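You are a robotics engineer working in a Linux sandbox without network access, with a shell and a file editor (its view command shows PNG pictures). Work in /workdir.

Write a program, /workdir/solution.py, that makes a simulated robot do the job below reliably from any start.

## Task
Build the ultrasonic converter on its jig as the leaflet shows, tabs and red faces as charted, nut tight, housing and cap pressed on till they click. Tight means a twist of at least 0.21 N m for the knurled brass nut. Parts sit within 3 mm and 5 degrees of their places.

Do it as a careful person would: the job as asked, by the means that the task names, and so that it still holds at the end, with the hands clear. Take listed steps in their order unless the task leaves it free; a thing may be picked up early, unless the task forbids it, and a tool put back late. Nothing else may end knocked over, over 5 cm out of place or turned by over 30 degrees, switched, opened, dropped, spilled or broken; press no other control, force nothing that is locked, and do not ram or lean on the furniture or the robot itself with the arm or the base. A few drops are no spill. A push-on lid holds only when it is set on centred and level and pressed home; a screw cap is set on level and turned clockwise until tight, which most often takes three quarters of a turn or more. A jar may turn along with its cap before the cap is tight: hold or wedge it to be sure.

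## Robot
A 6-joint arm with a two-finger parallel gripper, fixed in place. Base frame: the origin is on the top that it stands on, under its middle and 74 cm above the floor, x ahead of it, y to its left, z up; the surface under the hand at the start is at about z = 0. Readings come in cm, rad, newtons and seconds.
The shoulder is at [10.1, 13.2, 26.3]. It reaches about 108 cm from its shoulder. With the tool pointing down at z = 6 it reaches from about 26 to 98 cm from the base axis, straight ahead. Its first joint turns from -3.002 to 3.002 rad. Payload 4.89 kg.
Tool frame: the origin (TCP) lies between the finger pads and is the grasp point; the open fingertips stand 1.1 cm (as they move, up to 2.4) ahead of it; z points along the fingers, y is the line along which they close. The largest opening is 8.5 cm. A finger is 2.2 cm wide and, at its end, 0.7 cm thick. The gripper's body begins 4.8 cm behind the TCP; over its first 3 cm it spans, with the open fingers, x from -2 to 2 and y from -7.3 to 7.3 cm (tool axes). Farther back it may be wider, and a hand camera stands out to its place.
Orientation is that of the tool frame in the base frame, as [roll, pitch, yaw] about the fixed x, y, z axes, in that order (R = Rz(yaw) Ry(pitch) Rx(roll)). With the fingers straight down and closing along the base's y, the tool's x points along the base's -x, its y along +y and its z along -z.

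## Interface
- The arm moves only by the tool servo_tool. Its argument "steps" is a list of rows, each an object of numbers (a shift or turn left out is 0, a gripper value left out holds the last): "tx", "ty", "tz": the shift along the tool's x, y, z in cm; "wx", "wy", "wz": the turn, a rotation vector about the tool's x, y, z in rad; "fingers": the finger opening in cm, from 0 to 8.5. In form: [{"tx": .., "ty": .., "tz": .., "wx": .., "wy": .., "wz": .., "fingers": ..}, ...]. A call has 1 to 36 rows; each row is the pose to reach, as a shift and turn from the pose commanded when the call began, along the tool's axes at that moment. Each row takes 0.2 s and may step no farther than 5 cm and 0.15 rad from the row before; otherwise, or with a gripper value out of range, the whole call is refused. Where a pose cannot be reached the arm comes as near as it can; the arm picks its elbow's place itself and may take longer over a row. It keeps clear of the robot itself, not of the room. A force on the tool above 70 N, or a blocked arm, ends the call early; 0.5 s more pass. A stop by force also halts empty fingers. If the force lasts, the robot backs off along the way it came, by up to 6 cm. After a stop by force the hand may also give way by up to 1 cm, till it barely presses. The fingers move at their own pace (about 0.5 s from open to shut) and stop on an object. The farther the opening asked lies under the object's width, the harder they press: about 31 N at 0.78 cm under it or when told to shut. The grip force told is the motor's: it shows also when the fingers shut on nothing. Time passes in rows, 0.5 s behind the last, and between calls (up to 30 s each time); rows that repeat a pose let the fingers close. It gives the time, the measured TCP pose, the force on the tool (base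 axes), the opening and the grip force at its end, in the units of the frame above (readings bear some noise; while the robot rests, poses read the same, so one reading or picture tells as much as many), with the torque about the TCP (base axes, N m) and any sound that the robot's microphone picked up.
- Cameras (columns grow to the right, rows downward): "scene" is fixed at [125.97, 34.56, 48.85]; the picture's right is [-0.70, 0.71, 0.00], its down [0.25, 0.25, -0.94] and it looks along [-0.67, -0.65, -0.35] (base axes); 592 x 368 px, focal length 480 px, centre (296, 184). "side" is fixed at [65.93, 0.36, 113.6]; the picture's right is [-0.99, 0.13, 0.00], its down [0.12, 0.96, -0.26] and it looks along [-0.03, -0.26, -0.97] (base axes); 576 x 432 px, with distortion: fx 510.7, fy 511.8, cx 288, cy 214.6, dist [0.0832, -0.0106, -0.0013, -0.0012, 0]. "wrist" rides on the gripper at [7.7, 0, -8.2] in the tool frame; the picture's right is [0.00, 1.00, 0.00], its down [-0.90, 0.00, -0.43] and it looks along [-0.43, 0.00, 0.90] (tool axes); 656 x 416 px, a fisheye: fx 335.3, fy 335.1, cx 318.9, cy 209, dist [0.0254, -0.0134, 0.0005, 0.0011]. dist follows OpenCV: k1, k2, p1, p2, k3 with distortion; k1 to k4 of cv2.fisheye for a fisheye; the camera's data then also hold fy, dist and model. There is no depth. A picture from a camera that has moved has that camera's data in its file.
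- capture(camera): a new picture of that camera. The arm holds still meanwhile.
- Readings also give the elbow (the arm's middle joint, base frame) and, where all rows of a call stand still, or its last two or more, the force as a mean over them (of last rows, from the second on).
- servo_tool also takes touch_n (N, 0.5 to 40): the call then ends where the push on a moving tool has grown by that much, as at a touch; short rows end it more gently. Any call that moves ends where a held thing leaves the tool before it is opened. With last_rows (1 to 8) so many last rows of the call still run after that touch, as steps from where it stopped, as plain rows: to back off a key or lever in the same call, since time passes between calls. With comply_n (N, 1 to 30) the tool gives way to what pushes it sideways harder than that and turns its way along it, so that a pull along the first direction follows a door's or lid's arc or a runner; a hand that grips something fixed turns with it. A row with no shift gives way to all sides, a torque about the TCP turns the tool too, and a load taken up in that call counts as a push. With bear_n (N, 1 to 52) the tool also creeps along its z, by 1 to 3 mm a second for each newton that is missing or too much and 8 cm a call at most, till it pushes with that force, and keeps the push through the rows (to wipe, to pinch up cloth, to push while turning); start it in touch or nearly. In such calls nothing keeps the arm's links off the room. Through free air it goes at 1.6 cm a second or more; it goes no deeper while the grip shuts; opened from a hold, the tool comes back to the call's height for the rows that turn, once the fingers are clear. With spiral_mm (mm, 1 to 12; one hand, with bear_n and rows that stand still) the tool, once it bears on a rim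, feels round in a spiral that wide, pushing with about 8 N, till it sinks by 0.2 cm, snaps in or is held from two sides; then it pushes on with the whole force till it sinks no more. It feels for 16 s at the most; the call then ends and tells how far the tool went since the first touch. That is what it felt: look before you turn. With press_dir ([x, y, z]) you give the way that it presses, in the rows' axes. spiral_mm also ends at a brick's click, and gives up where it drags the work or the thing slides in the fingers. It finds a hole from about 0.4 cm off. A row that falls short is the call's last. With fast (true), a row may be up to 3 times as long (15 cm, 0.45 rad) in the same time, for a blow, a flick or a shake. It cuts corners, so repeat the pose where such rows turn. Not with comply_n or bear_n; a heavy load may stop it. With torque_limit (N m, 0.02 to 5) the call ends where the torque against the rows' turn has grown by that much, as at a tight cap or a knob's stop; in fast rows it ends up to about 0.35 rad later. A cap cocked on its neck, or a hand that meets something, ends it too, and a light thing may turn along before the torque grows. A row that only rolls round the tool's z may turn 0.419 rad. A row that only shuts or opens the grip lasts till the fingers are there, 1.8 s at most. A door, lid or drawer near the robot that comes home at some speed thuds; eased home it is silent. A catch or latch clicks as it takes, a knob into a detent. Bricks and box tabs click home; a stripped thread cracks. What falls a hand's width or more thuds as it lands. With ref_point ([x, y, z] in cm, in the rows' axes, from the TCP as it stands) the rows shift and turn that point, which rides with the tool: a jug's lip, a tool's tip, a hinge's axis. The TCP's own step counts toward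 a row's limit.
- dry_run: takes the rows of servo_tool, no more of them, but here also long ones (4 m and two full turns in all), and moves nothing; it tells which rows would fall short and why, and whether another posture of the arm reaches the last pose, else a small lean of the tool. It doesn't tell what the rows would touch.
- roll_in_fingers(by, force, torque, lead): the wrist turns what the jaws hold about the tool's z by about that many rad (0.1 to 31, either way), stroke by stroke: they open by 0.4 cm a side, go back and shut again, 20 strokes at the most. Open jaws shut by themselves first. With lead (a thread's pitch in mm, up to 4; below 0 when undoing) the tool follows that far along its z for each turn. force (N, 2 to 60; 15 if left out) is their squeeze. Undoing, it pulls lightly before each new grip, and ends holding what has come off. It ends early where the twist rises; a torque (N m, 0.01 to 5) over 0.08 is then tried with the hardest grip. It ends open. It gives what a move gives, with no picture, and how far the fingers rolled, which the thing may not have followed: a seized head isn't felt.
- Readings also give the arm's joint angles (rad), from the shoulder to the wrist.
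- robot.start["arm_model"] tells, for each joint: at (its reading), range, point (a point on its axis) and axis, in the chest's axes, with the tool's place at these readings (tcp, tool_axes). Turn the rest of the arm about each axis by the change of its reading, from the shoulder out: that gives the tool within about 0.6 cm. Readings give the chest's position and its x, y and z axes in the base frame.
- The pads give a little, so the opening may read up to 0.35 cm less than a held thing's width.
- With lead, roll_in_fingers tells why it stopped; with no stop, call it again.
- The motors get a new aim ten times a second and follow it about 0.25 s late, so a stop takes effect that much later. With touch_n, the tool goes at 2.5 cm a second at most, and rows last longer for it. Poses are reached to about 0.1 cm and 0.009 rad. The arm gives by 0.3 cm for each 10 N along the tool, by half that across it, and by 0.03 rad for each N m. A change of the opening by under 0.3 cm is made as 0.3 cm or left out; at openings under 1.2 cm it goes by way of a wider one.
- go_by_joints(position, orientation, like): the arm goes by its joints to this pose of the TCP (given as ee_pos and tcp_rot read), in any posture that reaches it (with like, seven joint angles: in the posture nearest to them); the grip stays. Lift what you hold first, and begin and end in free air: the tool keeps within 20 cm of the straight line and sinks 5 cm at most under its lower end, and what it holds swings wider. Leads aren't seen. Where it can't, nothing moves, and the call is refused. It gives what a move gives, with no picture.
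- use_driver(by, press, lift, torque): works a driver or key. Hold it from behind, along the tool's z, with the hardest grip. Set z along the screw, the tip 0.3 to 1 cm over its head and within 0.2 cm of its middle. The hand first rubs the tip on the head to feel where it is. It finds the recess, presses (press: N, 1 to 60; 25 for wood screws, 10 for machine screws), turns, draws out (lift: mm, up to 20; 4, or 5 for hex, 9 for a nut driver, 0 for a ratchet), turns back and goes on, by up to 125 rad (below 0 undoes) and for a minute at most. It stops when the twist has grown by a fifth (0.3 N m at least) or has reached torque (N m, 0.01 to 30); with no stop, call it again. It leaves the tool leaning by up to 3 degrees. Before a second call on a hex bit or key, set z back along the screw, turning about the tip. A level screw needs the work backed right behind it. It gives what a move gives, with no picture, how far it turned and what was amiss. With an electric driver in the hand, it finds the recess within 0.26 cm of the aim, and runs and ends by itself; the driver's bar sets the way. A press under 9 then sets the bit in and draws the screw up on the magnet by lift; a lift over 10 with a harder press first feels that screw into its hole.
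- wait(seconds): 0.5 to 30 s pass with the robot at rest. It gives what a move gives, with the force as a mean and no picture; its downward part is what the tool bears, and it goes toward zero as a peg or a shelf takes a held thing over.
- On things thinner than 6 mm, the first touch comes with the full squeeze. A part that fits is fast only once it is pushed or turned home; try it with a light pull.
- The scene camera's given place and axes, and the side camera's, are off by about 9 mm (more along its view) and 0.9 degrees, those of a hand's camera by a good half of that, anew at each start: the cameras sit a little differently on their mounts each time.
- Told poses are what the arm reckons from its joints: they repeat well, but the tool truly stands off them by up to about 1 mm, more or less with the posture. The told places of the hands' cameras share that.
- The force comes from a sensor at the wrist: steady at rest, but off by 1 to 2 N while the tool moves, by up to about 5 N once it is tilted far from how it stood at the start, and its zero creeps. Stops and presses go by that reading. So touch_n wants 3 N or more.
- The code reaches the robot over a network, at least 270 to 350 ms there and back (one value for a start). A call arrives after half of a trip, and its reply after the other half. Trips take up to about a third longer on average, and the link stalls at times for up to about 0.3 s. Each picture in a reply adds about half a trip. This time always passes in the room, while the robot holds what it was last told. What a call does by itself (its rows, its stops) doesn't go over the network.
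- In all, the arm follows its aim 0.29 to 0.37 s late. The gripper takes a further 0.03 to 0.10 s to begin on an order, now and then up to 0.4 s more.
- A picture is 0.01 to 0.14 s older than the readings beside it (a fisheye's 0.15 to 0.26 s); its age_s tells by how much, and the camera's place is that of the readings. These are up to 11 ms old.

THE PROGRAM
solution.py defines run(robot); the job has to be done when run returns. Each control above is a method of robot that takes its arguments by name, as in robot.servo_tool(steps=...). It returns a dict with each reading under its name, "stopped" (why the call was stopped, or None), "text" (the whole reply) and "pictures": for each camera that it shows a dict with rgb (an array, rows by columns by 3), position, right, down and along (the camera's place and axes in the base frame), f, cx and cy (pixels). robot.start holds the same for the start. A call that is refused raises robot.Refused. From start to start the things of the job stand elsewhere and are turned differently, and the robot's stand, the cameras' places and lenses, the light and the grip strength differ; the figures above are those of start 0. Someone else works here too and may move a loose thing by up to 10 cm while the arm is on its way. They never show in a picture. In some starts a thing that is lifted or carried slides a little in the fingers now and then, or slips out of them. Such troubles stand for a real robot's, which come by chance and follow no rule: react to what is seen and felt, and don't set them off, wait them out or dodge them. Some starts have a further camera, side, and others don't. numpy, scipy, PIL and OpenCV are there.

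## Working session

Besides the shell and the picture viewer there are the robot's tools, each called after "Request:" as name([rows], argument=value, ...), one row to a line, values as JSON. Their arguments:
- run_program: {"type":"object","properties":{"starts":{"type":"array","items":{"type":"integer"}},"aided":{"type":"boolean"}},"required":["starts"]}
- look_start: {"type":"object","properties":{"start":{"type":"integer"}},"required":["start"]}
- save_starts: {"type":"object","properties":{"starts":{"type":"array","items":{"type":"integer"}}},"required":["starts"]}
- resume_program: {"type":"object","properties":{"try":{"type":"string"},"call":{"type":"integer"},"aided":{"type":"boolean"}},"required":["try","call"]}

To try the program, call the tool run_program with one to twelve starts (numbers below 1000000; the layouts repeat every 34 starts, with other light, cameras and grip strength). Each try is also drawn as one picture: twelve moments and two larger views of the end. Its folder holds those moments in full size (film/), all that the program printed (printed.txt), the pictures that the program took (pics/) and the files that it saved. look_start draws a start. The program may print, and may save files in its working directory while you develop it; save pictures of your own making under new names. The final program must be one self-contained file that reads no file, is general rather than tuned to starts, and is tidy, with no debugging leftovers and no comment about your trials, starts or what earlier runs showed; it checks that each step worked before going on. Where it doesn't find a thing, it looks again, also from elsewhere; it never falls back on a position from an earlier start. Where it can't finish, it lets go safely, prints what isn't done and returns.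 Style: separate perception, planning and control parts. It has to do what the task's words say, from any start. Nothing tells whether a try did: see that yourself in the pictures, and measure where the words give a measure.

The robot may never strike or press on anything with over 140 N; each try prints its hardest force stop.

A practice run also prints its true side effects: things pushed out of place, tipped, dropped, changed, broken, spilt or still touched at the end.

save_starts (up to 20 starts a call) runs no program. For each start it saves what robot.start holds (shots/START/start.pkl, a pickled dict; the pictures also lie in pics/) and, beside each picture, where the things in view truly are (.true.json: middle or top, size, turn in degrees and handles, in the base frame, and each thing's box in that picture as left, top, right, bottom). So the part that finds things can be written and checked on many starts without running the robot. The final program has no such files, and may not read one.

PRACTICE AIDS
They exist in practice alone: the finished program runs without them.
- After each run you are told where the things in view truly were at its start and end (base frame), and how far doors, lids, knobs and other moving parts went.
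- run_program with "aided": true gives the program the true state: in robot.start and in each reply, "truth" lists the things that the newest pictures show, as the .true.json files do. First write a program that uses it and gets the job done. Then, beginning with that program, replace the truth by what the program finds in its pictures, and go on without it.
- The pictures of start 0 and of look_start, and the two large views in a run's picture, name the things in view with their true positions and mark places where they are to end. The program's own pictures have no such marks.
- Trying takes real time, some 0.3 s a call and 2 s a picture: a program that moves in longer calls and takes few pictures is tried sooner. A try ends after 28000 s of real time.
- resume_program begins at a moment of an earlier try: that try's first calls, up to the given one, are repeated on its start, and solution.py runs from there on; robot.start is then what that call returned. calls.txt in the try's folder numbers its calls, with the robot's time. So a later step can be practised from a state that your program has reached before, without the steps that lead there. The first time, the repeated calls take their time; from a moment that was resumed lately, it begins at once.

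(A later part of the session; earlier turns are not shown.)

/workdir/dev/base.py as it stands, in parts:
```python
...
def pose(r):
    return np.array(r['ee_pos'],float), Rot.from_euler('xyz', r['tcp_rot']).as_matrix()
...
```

```bash
mkdir -p /workdir/dev/src; cd /workdir/dev/src; cat > a_head.py <<'EOF'
"""Build the ultrasonic converter on its jig.

The file has five parts: the sizes of the things, perception (pictures to
places), planning (places to arm poses and paths), control (poses to robot
calls), and the job, which goes through the leaflet's steps and checks each.

Lengths are in cm, angles in rad, forces in N.  The jig's frame has its origin
on the bench under the bolt, x towards LIVE (right) and y towards the leaflet.
"""
from dataclasses import dataclass, field, replace

import cv2
import numpy as np
from scipy.spatial.transform import Rotation

UP = np.array([0.0, 0.0, 1.0])


class Trouble(Exception):
    """A step did not work out."""


def unit(v):
    v = np.asarray(v, float)
    return v / (np.linalg.norm(v, axis=-1, keepdims=True) + 1e-12)


def turn(rotvec):
    return Rotation.from_rotvec(rotvec).as_matrix()


def heading(angle):
    """Level unit vector(s) at this angle from the x axis."""
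    return np.stack([np.cos(angle), np.sin(angle), np.zeros_like(angle, float)], -1)


def bearing(v):
    return np.arctan2(v[1], v[0])


def wrap(angle):
    return (angle + np.pi) % (2 * np.pi) - np.pi


def level_gap(a, b):
    return float(np.hypot(a[0] - b[0], a[1] - b[1]))


@dataclass
class Pose:
    """A frame: its origin and its axes (as columns) in the frame that holds it."""
    p: np.ndarray
    R: np.ndarray = field(default_factory=lambda: np.eye(3))

    @staticmethod
    def level(p, yaw=0.0):
        return Pose(np.array(p, float), turn(yaw * UP))

    @property
    def yaw(self):
        return bearing(self.R[:, 0])

    @property
    def axis(self):
        return self.R[:, 2]

    def out(self, points):
        return self.p + np.asarray(points, float) @ self.R.T

    def into(self, points):
        return (np.asarray(points, float) - self.p) @ self.R

    def __matmul__(self, other):
        return Pose(self.out(other.p), self.R @ other.R)

    def inverse(self):
        return Pose(-self.p @ self.R, self.R.T)

    def shifted(self, by):
        return Pose(self.p + by, self.R)

    def angle_to(self, other):
        return float(Rotation.from_matrix(self.R.T @ other.R).magnitude())


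EOF
cat > c_view.py <<'EOF'
# ----------------------------------------------------------------------------
# Perception: cameras and colours
# ----------------------------------------------------------------------------

BENCH_RGB = np.array([110.0, 132.0, 150.0])


class View:
    """A picture with its camera; colours are balanced on the blue bench top."""

    def __init__(self, picture, mount=None, hand=None, opening=None):
        axes = np.array([picture["right"], picture["down"], picture["along"]], float).T
        u, _, vt = np.linalg.svd(axes)
        self.told = Pose(np.array(picture["position"], float), u @ vt)
        self.focal = np.array([picture["f"], picture.get("fy", picture["f"])], float)
        self.centre = np.array([picture["cx"], picture["cy"]], float)
        self.model, self.dist = picture.get("model"), picture.get("dist")
        self.hand, self.opening = hand, opening
        self.remount(np.zeros(6) if mount is None else mount)
        self.image = self._balanced(np.asarray(picture["rgb"], np.float32)[..., :3])

    def remount(self, mount):
        """Correct the told place by a shift and a turn in the camera's own axes."""
        self.pose = self.told @ Pose(mount[:3], turn(mount[3:]))

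    @staticmethod
    def _balanced(image):
        pixels = cv2.blur(image, (5, 5))[::4, ::4].reshape(-1, 3)
        r, g, b = pixels.T
        tint = (b - r) / (b + r + 10)
        bench = pixels[(tint > 0.06) & (tint < 0.26) & (g > r) & (g < b + 3) & (g > 50)]
        if len(bench) < 200:
            return image
        bench = bench[bench[:, 1] >= np.percentile(bench[:, 1], 30)]
        return image * (BENCH_RGB / np.median(bench, 0)).astype(np.float32)

    def _fisheye(self, theta):
        k, t2 = self.dist, theta * theta
        return 1 + t2 * (k[0] + t2 * (k[1] + t2 * (k[2] + t2 * k[3])))

    def _distort(self, xy):
        k1, k2, p1, p2, k3 = self.dist
        x, y = xy[..., 0], xy[..., 1]
        r2 = np.minimum(x * x + y * y, 2.0)
        gain = 1 + r2 * (k1 + r2 * (k2 + r2 * k3))
        return np.stack([x * gain + 2 * p1 * x * y + p2 * (r2 + 2 * x * x),
                         y * gain + p1 * (r2 + 2 * y * y) + 2 * p2 * x * y], -1)

    def project(self, points):
        local = self.pose.into(points)
        if self.model == "fisheye":
            r = np.hypot(local[..., 0], local[..., 1]) + 1e-9
            theta = np.arctan2(r, local[..., 2])
            xy = local[..., :2] * (theta * self._fisheye(np.minimum(theta, 1.4)) / r)[..., None]
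        else:
            xy = local[..., :2] / np.maximum(local[..., 2:], 1e-3)
            if self.dist is not None:
                xy = self._distort(xy)
        return xy * self.focal + self.centre

    def rays(self, pixels):
        seen = (np.asarray(pixels, float) - self.centre) / self.focal
        if self.model == "fisheye":
            r = np.linalg.norm(seen, axis=-1, keepdims=True) + 1e-9
            theta = r
            for _ in range(6):
                theta = r / self._fisheye(theta)
            local = np.concatenate([seen * np.sin(theta) / r, np.cos(theta)], -1)
        else:
            xy = seen
            for _ in range(0 if self.dist is None else 6):
                xy = xy + seen - self._distort(xy)
            local = np.concatenate([xy, np.ones_like(xy[..., :1])], -1)
        return unit(local @ self.pose.R.T)

    def on_level(self, pixels, z):
        """Where these pixels' rays meet the level z."""
        rays = self.rays(pixels)
        reach = (z - self.pose.p[2]) / np.minimum(rays[..., 2], -1e-3)
        return self.pose.p + rays * reach[..., None]

    def shows(self, points, margin=0.1):
        """Which points lie in the picture and are not behind the fingers."""
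        uv = self.project(points)
        height, width = self.image.shape[:2]
        seen = ((uv > 3) & (uv < [width - 4, height - 4])).all(-1)
        if self.model == "fisheye":
            seen &= np.linalg.norm((uv - self.centre) / self.focal, axis=-1) < 1.05
        if self.hand is not None:
            eye, ends = self.hand.into(self.pose.p), self.hand.into(points)
            for low, high in finger_boxes(self.opening):
                seen &= ~crosses_box(eye, ends, low - margin, high + margin)
        return seen

    def sample(self, pixels, blur=cv2.INTER_LINEAR):
        """Colours at an array of pixel positions."""
        flat = np.asarray(pixels, np.float32).reshape(-1, 2)
        rows = -(-len(flat) // 1024)
        grid = np.resize(flat, (rows, 1024, 2))
        colours = cv2.remap(self.image, grid, None, blur, borderMode=cv2.BORDER_REPLICATE)
        return colours.reshape(-1, 3)[:len(flat)].reshape(np.shape(pixels)[:-1] + (3,))

    def colours(self, points):
        return self.sample(self.project(points))


def crosses_box(start, ends, low, high):
    """Whether the lines from one point to many others pass through a box."""
    step = ends - start
    step = np.where(np.abs(step) < 1e-9, 1e-9, step)
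    a, b = (low - start) / step, (high - start) / step
    enter, leave = np.minimum(a, b).max(-1), np.maximum(a, b).min(-1)
    return (enter < leave) & (enter < 1) & (leave > 0)


def ramp(value, zero, one):
    return np.clip((value - zero) / (one - zero), 0, 1)


def blueness(c):
    return (c[..., 2] - c[..., 0]) / (c[..., 2] + c[..., 0] + 15)


def is_bench(c):
    return ramp(blueness(c), 0.06, 0.11) * ramp(c[..., 1], 30, 45)


def is_green(c):
    return ramp((c[..., 1] - np.maximum(c[..., 0], c[..., 2])) / (c[..., 1] + 15), 0.03, 0.12)


def is_red(c):
    r, g, b = c[..., 0], c[..., 1], c[..., 2]
    return ramp((r - g) / (r + 15), 0.15, 0.35) * ramp((g - b) / np.maximum(r - b, 1), 0.32, 0.2)


def is_neutral(c):
    return (1 - is_bench(c)) * ramp(np.ptp(c, axis=-1) / (c.max(-1) + 15), 0.35, 0.22)


def is_dark(c):
    return (1 - is_bench(c)) * ramp(c.max(-1), 105, 70)


EOF
cat > b_sizes.py <<'EOF'
# ----------------------------------------------------------------------------
# The things
# ----------------------------------------------------------------------------

# The jig: plate, labels and block as half sizes and height; the round steps of
# the front mass as radius and height.
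PLATE = (7.9, 5.4, 1.2)
LABEL = (3.6, 7.6, 1.3)
BLOCK = (3.25, 3.25, 4.17)
STEPS = ((3.0, 4.8), (2.55, 5.2), (1.89, 6.0))
BOLT_RADIUS, BOLT_TIP_RADIUS, BOLT_TOP = 0.485, 0.39, 13.01


def fingertip(opening):
    """How far the fingertips stand ahead of the TCP."""
    return float(np.interp(opening, [0, 1.35, 2.55, 3.8, 5.1, 6.0, 7.3, 8.5],
                           [2.40, 2.43, 2.38, 2.27, 2.07, 1.90, 1.55, 1.10]))


def finger_boxes(opening):
    """Pads, finger backs, links and body of the gripper, as boxes in the tool frame."""
    tip, half = fingertip(opening), opening / 2
    right = [((-1.1, half, tip - 3.8), (1.1, half + 0.7, tip)),
             ((-0.8, half + 0.6, tip - 3.8), (0.8, half + 1.5, tip - 0.6)),
             ((-1.4, half, tip - 5.6), (1.4, half + 3.0, tip - 3.8)),
             ((-2.0, 0.0, -9.0), (2.0, max(6.4, half + 3.1), tip - 5.0))]
    boxes = [(np.array(low), np.array(high)) for low, high in right]
    flip = np.array([1, -1, 1])
    return boxes + [(np.minimum(a * flip, b * flip), np.maximum(a * flip, b * flip)) for a, b in boxes]


EOF
cat > d_jig.py <<'EOF'
# ----------------------------------------------------------------------------
# Perception: the jig
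# ----------------------------------------------------------------------------

def _patch(xs, ys, zs):
    return np.stack(np.meshgrid(xs, ys, zs), -1).reshape(-1, 3)


def _jig_patches():
    """Points on and around the jig, with the colour that each should have and its weight."""
    along, across = np.linspace(4.1, 7.2, 5), np.array([-0.95, -0.75, 0.75, 0.95])
    plate = _patch([-7, -5.5, -4, 4, 5.5, 7], [-3.2, -2.2, 2.2, 3.2], PLATE[2])
    wall = np.linspace(-2.5, 2.5, 4)
    block = np.vstack([_patch(wall, [-3.3, 3.3], [2.0, 3.4]), _patch([-3.3, 3.3], wall, [2.0, 3.4]),
                       _patch([-2.8, 2.8], [-2.8, 2.8], 4.2)])
    bench = np.vstack([_patch(np.linspace(-8, 8, 7), [-8.5, 8.5], 0), _patch([-10.5, 10.5], [-4, 0, 4], 0)])
    return [(_patch(-along, across, PLATE[2]), is_green, 1.0), (_patch(along, across, PLATE[2]), is_red, 1.0),
            (plate, is_neutral, 1.0), (block, lambda c: 1 - is_bench(c), 0.5), (bench, is_bench, 1.0)]


def jig_likeness(view, places):
    """How much the picture looks like the jig (0 to 1) for each row of x, y, yaw."""
    cos, sin = np.cos(places[:, 2:]), np.sin(places[:, 2:])
    to_eye = view.pose.p[:2] - places[:, :2]
    eyes = np.stack([cos * to_eye[:, :1] + sin * to_eye[:, 1:], cos * to_eye[:, 1:] - sin * to_eye[:, :1],
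                     np.full_like(cos, view.pose.p[2])], -1)
    total, weights = 0.0, 0.0
    for local, test, weight in _jig_patches():
        x, y, z = local.T
        points = np.stack([places[:, :1] + cos * x - sin * y, places[:, 1:2] + sin * x + cos * y,
                           z + 0 * cos], -1)
        clear = ~crosses_box(eyes, local, np.array([-3.25, -3.25, 0]), np.array(BLOCK))
        if test in (is_green, is_red):
            clear &= ~crosses_box(eyes, local, np.array([-2.2, -2.2, 0]), np.array([2.2, 2.2, 6]))
        match = test(view.colours(points)) * view.shows(points) * clear
        total = total + weight * (match.sum(1) + 0.6) / (clear.sum(1) + 2)
        weights += weight
    return total / weights


def spot_jig(view):
    """Rough places of the jig in one picture, as (likeness, pose), the best first."""
    smooth = cv2.blur(view.image, (2, 2))
    yaws = np.radians(np.arange(0, 360, 10))
    starts = []
    for test, side in ((is_green, 1), (is_red, -1)):
        _, _, stats, middles = cv2.connectedComponentsWithStats((test(smooth) > 0.5).astype(np.uint8))
        for area, middle in sorted(zip(stats[1:, 4], middles[1:]), key=lambda s: -s[0])[:25]:
            label = view.on_level(middle, PLATE[2])
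            if area >= 4 and 20 < np.hypot(*label[:2]) < 105:
                places = np.c_[(label + side * 5.7 * heading(yaws))[:, :2], yaws]
                scores = jig_likeness(view, places)
                starts.append((scores.max(), places[scores.argmax()]))
    moves = _patch([-1, 0, 1], [-1, 0, 1], [-0.1, 0, 0.1])
    found = []
    for _, place in sorted(starts, key=lambda s: -s[0])[:4]:
        for size in (1.0, 1.0, 0.5, 0.5, 0.25, 0.25):
            scores = jig_likeness(view, place + size * moves)
            place = place + size * moves[scores > scores.max() - 0.004].mean(0)
        found.append((float(scores.max()), Pose.level([place[0], place[1], 0], place[2])))
    return sorted(found, key=lambda f: -f[0])


EOF
cd ..; cat > build.sh <<'EOF'
#!/bin/bash
cd /workdir/dev; cat src/*.py > sol.py
EOF
chmod +x build.sh; ./build.sh; cat > t1.py <<'EOF'
from sol import *
import pickle,time
np.set_printoptions(precision=1,suppress=True)
out={}
for s in range(34):
    S=pickle.load(open(f'/workdir/shots/{s}/start.pkl','rb')); o=[]
    for cam in ('side','scene','wrist'):
        t=time.time(); f=spot_jig(View(S['pictures'][cam]))
        if f:
            o.append(f"{f[0][0]:.2f} {f[0][1].p[0]:.0f},{f[0][1].p[1]:.0f},{np.degrees(f[0][1].yaw):.0f}")
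            oth=[g[0] for g in f if level_gap(g[1].p,f[0][1].p)>8]
            if oth: o[-1]+=f" ({oth[0]:.2f})"
            if s not in out or f[0][0]>out[s][0]+0.1: out[s]=(f[0][0],f[0][1].p,f[0][1].yaw)
        else: o.append('-')
    print(s,' | '.join(o))
pickle.dump(out,open('jigs.pkl','wb'))
EOF
time python3 t1.py
```

```text
0 0.94 51,-27,179 (0.70) | 0.89 49,-27,177 (0.63) | 0.94 51,-28,-178 (0.67)
1 0.94 28,-38,-90 (0.70) | 0.89 26,-39,-88 (0.65) | 0.55 41,-18,143 (0.54)
2 0.90 28,-47,-89 (0.69) | 0.92 28,-45,-91 (0.69) | 0.94 28,-48,-89 (0.65)
3 0.94 53,-28,-180 (0.70) | 0.77 54,-26,178 (0.72) | 0.93 51,-27,-179 (0.67)
4 0.94 29,-55,-89 (0.69) | 0.89 30,-51,-87 (0.62) | 0.77 28,-53,-90 (0.62)
5 0.94 52,-28,180 (0.70) | 0.78 47,-30,-177 (0.68) | 0.76 50,-28,-179 (0.70)
6 0.92 27,-48,-90 (0.70) | 0.85 31,-47,-90 (0.61) | 0.94 28,-50,-91 (0.67)
7 0.94 15,54,45 (0.69) | 0.78 11,53,41 (0.68) | 0.85 14,53,47 (0.62)
8 0.92 18,-53,-90 (0.68) | 0.85 18,-54,-89 (0.68) | 0.85 17,-54,-90 (0.66)
9 0.94 29,-53,-90 (0.70) | 0.91 28,-53,-89 (0.69) | 0.53 61,38,-85 (0.47)
10 0.94 28,-50,-90 (0.70) | 0.87 28,-51,-89 (0.66) | 0.55 83,-47,150 (0.54)
11 0.72 55,16,-124 (0.69) | 0.89 56,20,-133 (0.72) | 0.94 55,17,-134 (0.67)
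12 0.93 52,-29,180 (0.69) | 0.88 50,-30,178 (0.67) | 0.85 52,-28,179 (0.58)
13 0.94 27,-44,-91 (0.70) | 0.82 28,-39,-90 (0.62) | 0.93 27,-44,-91 (0.68)
14 0.94 27,-49,-90 (0.69) | 0.76 24,-51,-87 (0.57) | 0.54 55,-61,-69 (0.52)
15 0.94 52,-29,-180 (0.69) | 0.78 51,-25,175 (0.67) | 0.93 51,-28,180 (0.67)
16 0.94 44,27,0 (0.67) | 0.78 42,30,-8 (0.63) | 0.74 43,27,-16 (0.65)
17 0.94 27,-44,-90 (0.68) | 0.86 27,-45,-90 (0.63) | 0.93 27,-43,-89 (0.70)
18 0.94 52,-29,180 (0.70) | 0.86 43,-31,179 (0.66) | 0.64 79,-28,-158 (0.56)
19 0.94 27,-54,-90 (0.70) | 0.78 30,-52,-100 (0.59) | 0.78 28,-54,-89 (0.62)
20 0.94 27,-39,-89 (0.72) | 0.79 27,-39,-99 (0.62) | 0.54 80,-33,150 (0.51)
21 0.94 28,-49,-90 (0.64) | 0.86 27,-48,-87 (0.70) | 0.93 27,-49,-89 (0.62)
22 0.93 55,17,-135 (0.71) | 0.78 56,15,-131 (0.69) | 0.93 56,17,-137 (0.67)
23 0.94 27,-54,-90 (0.71) | 0.78 29,-51,-91 (0.65) | 0.67 26,-54,-80 (0.64)
24 0.94 23,-54,-88 (0.70) | 0.89 24,-55,-89 (0.63) | 0.69 16,-32,110 (0.68)
25 0.94 51,-27,180 (0.70) | 0.78 47,-27,-171 (0.72) | 0.93 51,-28,180 (0.68)
26 0.93 51,-28,180 (0.68) | 0.77 50,-28,179 (0.76) | 0.93 51,-27,178 (0.62)
27 0.94 52,-9,-180 (0.69) | 0.89 50,-7,-180 (0.75) | 0.93 50,-7,180 (0.66)
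28 0.92 28,41,-91 (0.70) | 0.85 27,43,-90 (0.66) | 0.53 53,31,-110 (0.51)
29 0.93 29,53,-91 (0.70) | 0.71 31,46,-76 (0.59) | 0.83 28,51,-91 (0.55)
30 0.94 53,-27,180 (0.69) | 0.78 50,-28,-179 (0.71) | 0.93 51,-27,180 (0.66)
31 0.93 27,-49,-89 (0.69) | 0.84 29,-45,-87 (0.59) | 0.92 28,-49,-89 (0.63)
32 0.94 17,-54,-90 (0.70) | 0.79 19,-55,-97 (0.59) | 0.94 17,-53,-90 (0.69)
33 0.93 22,-49,-90 (0.67) | 0.89 23,-49,-88 (0.68) | 0.94 22,-50,-90 (0.66)
real	0m14.412s
user	0m13.174s
sys	0m0.569s
```

```bash
cd /workdir; ls; ls dev dev/src runs; cat dev/build.sh; for f in dev/src/*.py; do echo "=== $f"; cat $f; done
```

```text
dev
pics
runs
shots
solution.py
start0
v
dev:
base.py
build.sh
cam0.py
fit0.py
jig0.pkl
jig1.pkl
jigs.pkl
m1.py
m2.py
m3.py
m4.py
m5.py
m6.py
mont.py
part0.py
pr.sh
sol.py
src
t1.py
tags.py

dev/src:
a_head.py
b_sizes.py
c_view.py
d_jig.py

runs:
003_start0
004_start0
005_start0
006_start0
007_start0
#!/bin/bash
cd /workdir/dev; cat src/*.py > sol.py
=== dev/src/a_head.py
"""Build the ultrasonic converter on its jig.

The file has five parts: the sizes of the things, perception (pictures to
places), planning (places to arm poses and paths), control (poses to robot
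calls), and the job, which goes through the leaflet's steps and checks each.

Lengths are in cm, angles in rad, forces in N.  The jig's frame has its origin
on the bench under the bolt, x towards LIVE (right) and y towards the leaflet.
"""
from dataclasses import dataclass, field, replace

import cv2
import numpy as np
from scipy.spatial.transform import Rotation

UP = np.array([0.0, 0.0, 1.0])


class Trouble(Exception):
    """A step did not work out."""


def unit(v):
    v = np.asarray(v, float)
    return v / (np.linalg.norm(v, axis=-1, keepdims=True) + 1e-12)


def turn(rotvec):
    return Rotation.from_rotvec(rotvec).as_matrix()


def heading(angle):
    """Level unit vector(s) at this angle from the x axis."""
    return np.stack([np.cos(angle), np.sin(angle), np.zeros_like(angle, float)], -1)


def bearing(v):
    return np.arctan2(v[1], v[0])


def wrap(angle):
    return (angle + np.pi) % (2 * np.pi) - np.pi


def level_gap(a, b):
    return float(np.hypot(a[0] - b[0], a[1] - b[1]))


@dataclass
class Pose:
    """A frame: its origin and its axes (as columns) in the frame that holds it."""
    p: np.ndarray
    R: np.ndarray = field(default_factory=lambda: np.eye(3))

    @staticmethod
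    def level(p, yaw=0.0):
        return Pose(np.array(p, float), turn(yaw * UP))

    @property
    def yaw(self):
        return bearing(self.R[:, 0])

    @property
    def axis(self):
        return self.R[:, 2]

    def out(self, points):
        return self.p + np.asarray(points, float) @ self.R.T

    def into(self, points):
        return (np.asarray(points, float) - self.p) @ self.R

    def __matmul__(self, other):
        return Pose(self.out(other.p), self.R @ other.R)

    def inverse(self):
        return Pose(-self.p @ self.R, self.R.T)

    def shifted(self, by):
        return Pose(self.p + by, self.R)

    def angle_to(self, other):
        return float(Rotation.from_matrix(self.R.T @ other.R).magnitude())


=== dev/src/b_sizes.py
# ----------------------------------------------------------------------------
# The things
# ----------------------------------------------------------------------------

# The jig: plate, labels and block as half sizes and height; the round steps of
# the front mass as radius and height.
PLATE = (7.9, 5.4, 1.2)
LABEL = (3.6, 7.6, 1.3)
BLOCK = (3.25, 3.25, 4.17)
STEPS = ((3.0, 4.8), (2.55, 5.2), (1.89, 6.0))
BOLT_RADIUS, BOLT_TIP_RADIUS, BOLT_TOP = 0.485, 0.39, 13.01


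def fingertip(opening):
    """How far the fingertips stand ahead of the TCP."""
    return float(np.interp(opening, [0, 1.35, 2.55, 3.8, 5.1, 6.0, 7.3, 8.5],
                           [2.40, 2.43, 2.38, 2.27, 2.07, 1.90, 1.55, 1.10]))


def finger_boxes(opening):
    """Pads, finger backs, links and body of the gripper, as boxes in the tool frame."""
    tip, half = fingertip(opening), opening / 2
    right = [((-1.1, half, tip - 3.8), (1.1, half + 0.7, tip)),
             ((-0.8, half + 0.6, tip - 3.8), (0.8, half + 1.5, tip - 0.6)),
             ((-1.4, half, tip - 5.6), (1.4, half + 3.0, tip - 3.8)),
             ((-2.0, 0.0, -9.0), (2.0, max(6.4, half + 3.1), tip - 5.0))]
    boxes = [(np.array(low), np.array(high)) for low, high in right]
    flip = np.array([1, -1, 1])
    return boxes + [(np.minimum(a * flip, b * flip), np.maximum(a * flip, b * flip)) for a, b in boxes]


=== dev/src/c_view.py
# ----------------------------------------------------------------------------
# Perception: cameras and colours
# ----------------------------------------------------------------------------

BENCH_RGB = np.array([110.0, 132.0, 150.0])


class View:
    """A picture with its camera; colours are balanced on the blue bench top."""

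    def __init__(self, picture, mount=None, hand=None, opening=None):
        axes = np.array([picture["right"], picture["down"], picture["along"]], float).T
        u, _, vt = np.linalg.svd(axes)
        self.told = Pose(np.array(picture["position"], float), u @ vt)
        self.focal = np.array([picture["f"], picture.get("fy", picture["f"])], float)
        self.centre = np.array([picture["cx"], picture["cy"]], float)
        self.model, self.dist = picture.get("model"), picture.get("dist")
        self.hand, self.opening = hand, opening
        self.remount(np.zeros(6) if mount is None else mount)
        self.image = self._balanced(np.asarray(picture["rgb"], np.float32)[..., :3])

    def remount(self, mount):
        """Correct the told place by a shift and a turn in the camera's own axes."""
        self.pose = self.told @ Pose(mount[:3], turn(mount[3:]))

    @staticmethod
    def _balanced(image):
        pixels = cv2.blur(image, (5, 5))[::4, ::4].reshape(-1, 3)
        r, g, b = pixels.T
        tint = (b - r) / (b + r + 10)
        bench = pixels[(tint > 0.06) & (tint < 0.26) & (g > r) & (g < b + 3) & (g > 50)]
        if len(bench) < 200:
            return image
        bench = bench[bench[:, 1] >= np.percentile(bench[:, 1], 30)]
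        return image * (BENCH_RGB / np.median(bench, 0)).astype(np.float32)

    def _fisheye(self, theta):
        k, t2 = self.dist, theta * theta
        return 1 + t2 * (k[0] + t2 * (k[1] + t2 * (k[2] + t2 * k[3])))

    def _distort(self, xy):
        k1, k2, p1, p2, k3 = self.dist
        x, y = xy[..., 0], xy[..., 1]
        r2 = np.minimum(x * x + y * y, 2.0)
        gain = 1 + r2 * (k1 + r2 * (k2 + r2 * k3))
        return np.stack([x * gain + 2 * p1 * x * y + p2 * (r2 + 2 * x * x),
                         y * gain + p1 * (r2 + 2 * y * y) + 2 * p2 * x * y], -1)

    def project(self, points):
        local = self.pose.into(points)
        if self.model == "fisheye":
            r = np.hypot(local[..., 0], local[..., 1]) + 1e-9
            theta = np.arctan2(r, local[..., 2])
            xy = local[..., :2] * (theta * self._fisheye(np.minimum(theta, 1.4)) / r)[..., None]
        else:
            xy = local[..., :2] / np.maximum(local[..., 2:], 1e-3)
            if self.dist is not None:
                xy = self._distort(xy)
        return xy * self.focal + self.centre

    def rays(self, pixels):
        seen = (np.asarray(pixels, float) - self.centre) / self.focal
        if self.model == "fisheye":
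            r = np.linalg.norm(seen, axis=-1, keepdims=True) + 1e-9
            theta = r
            for _ in range(6):
                theta = r / self._fisheye(theta)
            local = np.concatenate([seen * np.sin(theta) / r, np.cos(theta)], -1)
        else:
            xy = seen
            for _ in range(0 if self.dist is None else 6):
                xy = xy + seen - self._distort(xy)
            local = np.concatenate([xy, np.ones_like(xy[..., :1])], -1)
        return unit(local @ self.pose.R.T)

    def on_level(self, pixels, z):
        """Where these pixels' rays meet the level z."""
        rays = self.rays(pixels)
        reach = (z - self.pose.p[2]) / np.minimum(rays[..., 2], -1e-3)
        return self.pose.p + rays * reach[..., None]

    def shows(self, points, margin=0.1):
        """Which points lie in the picture and are not behind the fingers."""
        uv = self.project(points)
        height, width = self.image.shape[:2]
        seen = ((uv > 3) & (uv < [width - 4, height - 4])).all(-1)
        if self.model == "fisheye":
            seen &= np.linalg.norm((uv - self.centre) / self.focal, axis=-1) < 1.05
        if self.hand is not None:
            eye, ends = self.hand.into(self.pose.p), self.hand.into(points)
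            for low, high in finger_boxes(self.opening):
                seen &= ~crosses_box(eye, ends, low - margin, high + margin)
        return seen

    def sample(self, pixels, blur=cv2.INTER_LINEAR):
        """Colours at an array of pixel positions."""
        flat = np.asarray(pixels, np.float32).reshape(-1, 2)
        rows = -(-len(flat) // 1024)
        grid = np.resize(flat, (rows, 1024, 2))
        colours = cv2.remap(self.image, grid, None, blur, borderMode=cv2.BORDER_REPLICATE)
        return colours.reshape(-1, 3)[:len(flat)].reshape(np.shape(pixels)[:-1] + (3,))

    def colours(self, points):
        return self.sample(self.project(points))


def crosses_box(start, ends, low, high):
    """Whether the lines from one point to many others pass through a box."""
    step = ends - start
    step = np.where(np.abs(step) < 1e-9, 1e-9, step)
    a, b = (low - start) / step, (high - start) / step
    enter, leave = np.minimum(a, b).max(-1), np.maximum(a, b).min(-1)
    return (enter < leave) & (enter < 1) & (leave > 0)


def ramp(value, zero, one):
    return np.clip((value - zero) / (one - zero), 0, 1)


def blueness(c):
    return (c[..., 2] - c[..., 0]) / (c[..., 2] + c[..., 0] + 15)


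def is_bench(c):
    return ramp(blueness(c), 0.06, 0.11) * ramp(c[..., 1], 30, 45)


def is_green(c):
    return ramp((c[..., 1] - np.maximum(c[..., 0], c[..., 2])) / (c[..., 1] + 15), 0.03, 0.12)


def is_red(c):
    r, g, b = c[..., 0], c[..., 1], c[..., 2]
    return ramp((r - g) / (r + 15), 0.15, 0.35) * ramp((g - b) / np.maximum(r - b, 1), 0.32, 0.2)


def is_neutral(c):
    return (1 - is_bench(c)) * ramp(np.ptp(c, axis=-1) / (c.max(-1) + 15), 0.35, 0.22)


def is_dark(c):
    return (1 - is_bench(c)) * ramp(c.max(-1), 105, 70)


=== dev/src/d_jig.py
# ----------------------------------------------------------------------------
# Perception: the jig
# ----------------------------------------------------------------------------

def _patch(xs, ys, zs):
    return np.stack(np.meshgrid(xs, ys, zs), -1).reshape(-1, 3)


def _jig_patches():
    """Points on and around the jig, with the colour that each should have and its weight."""
    along, across = np.linspace(4.1, 7.2, 5), np.array([-0.95, -0.75, 0.75, 0.95])
    plate = _patch([-7, -5.5, -4, 4, 5.5, 7], [-3.2, -2.2, 2.2, 3.2], PLATE[2])
    wall = np.linspace(-2.5, 2.5, 4)
    block = np.vstack([_patch(wall, [-3.3, 3.3], [2.0, 3.4]), _patch([-3.3, 3.3], wall, [2.0, 3.4]),
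                       _patch([-2.8, 2.8], [-2.8, 2.8], 4.2)])
    bench = np.vstack([_patch(np.linspace(-8, 8, 7), [-8.5, 8.5], 0), _patch([-10.5, 10.5], [-4, 0, 4], 0)])
    return [(_patch(-along, across, PLATE[2]), is_green, 1.0), (_patch(along, across, PLATE[2]), is_red, 1.0),
            (plate, is_neutral, 1.0), (block, lambda c: 1 - is_bench(c), 0.5), (bench, is_bench, 1.0)]


def jig_likeness(view, places):
    """How much the picture looks like the jig (0 to 1) for each row of x, y, yaw."""
    cos, sin = np.cos(places[:, 2:]), np.sin(places[:, 2:])
    to_eye = view.pose.p[:2] - places[:, :2]
    eyes = np.stack([cos * to_eye[:, :1] + sin * to_eye[:, 1:], cos * to_eye[:, 1:] - sin * to_eye[:, :1],
                     np.full_like(cos, view.pose.p[2])], -1)
    total, weights = 0.0, 0.0
    for local, test, weight in _jig_patches():
        x, y, z = local.T
        points = np.stack([places[:, :1] + cos * x - sin * y, places[:, 1:2] + sin * x + cos * y,
                           z + 0 * cos], -1)
        clear = ~crosses_box(eyes, local, np.array([-3.25, -3.25, 0]), np.array(BLOCK))
        if test in (is_green, is_red):
            clear &= ~crosses_box(eyes, local, np.array([-2.2, -2.2, 0]), np.array([2.2, 2.2, 6]))
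        match = test(view.colours(points)) * view.shows(points) * clear
        total = total + weight * (match.sum(1) + 0.6) / (clear.sum(1) + 2)
        weights += weight
    return total / weights


def spot_jig(view):
    """Rough places of the jig in one picture, as (likeness, pose), the best first."""
    smooth = cv2.blur(view.image, (2, 2))
    yaws = np.radians(np.arange(0, 360, 10))
    starts = []
    for test, side in ((is_green, 1), (is_red, -1)):
        _, _, stats, middles = cv2.connectedComponentsWithStats((test(smooth) > 0.5).astype(np.uint8))
        for area, middle in sorted(zip(stats[1:, 4], middles[1:]), key=lambda s: -s[0])[:25]:
            label = view.on_level(middle, PLATE[2])
            if area >= 4 and 20 < np.hypot(*label[:2]) < 105:
                places = np.c_[(label + side * 5.7 * heading(yaws))[:, :2], yaws]
                scores = jig_likeness(view, places)
                starts.append((scores.max(), places[scores.argmax()]))
    moves = _patch([-1, 0, 1], [-1, 0, 1], [-0.1, 0, 0.1])
    found = []
    for _, place in sorted(starts, key=lambda s: -s[0])[:4]:
        for size in (1.0, 1.0, 0.5, 0.5, 0.25, 0.25):
            scores = jig_likeness(view, place + size * moves)
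            place = place + size * moves[scores > scores.max() - 0.004].mean(0)
        found.append((float(scores.max()), Pose.level([place[0], place[1], 0], place[2])))
    return sorted(found, key=lambda f: -f[0])
```

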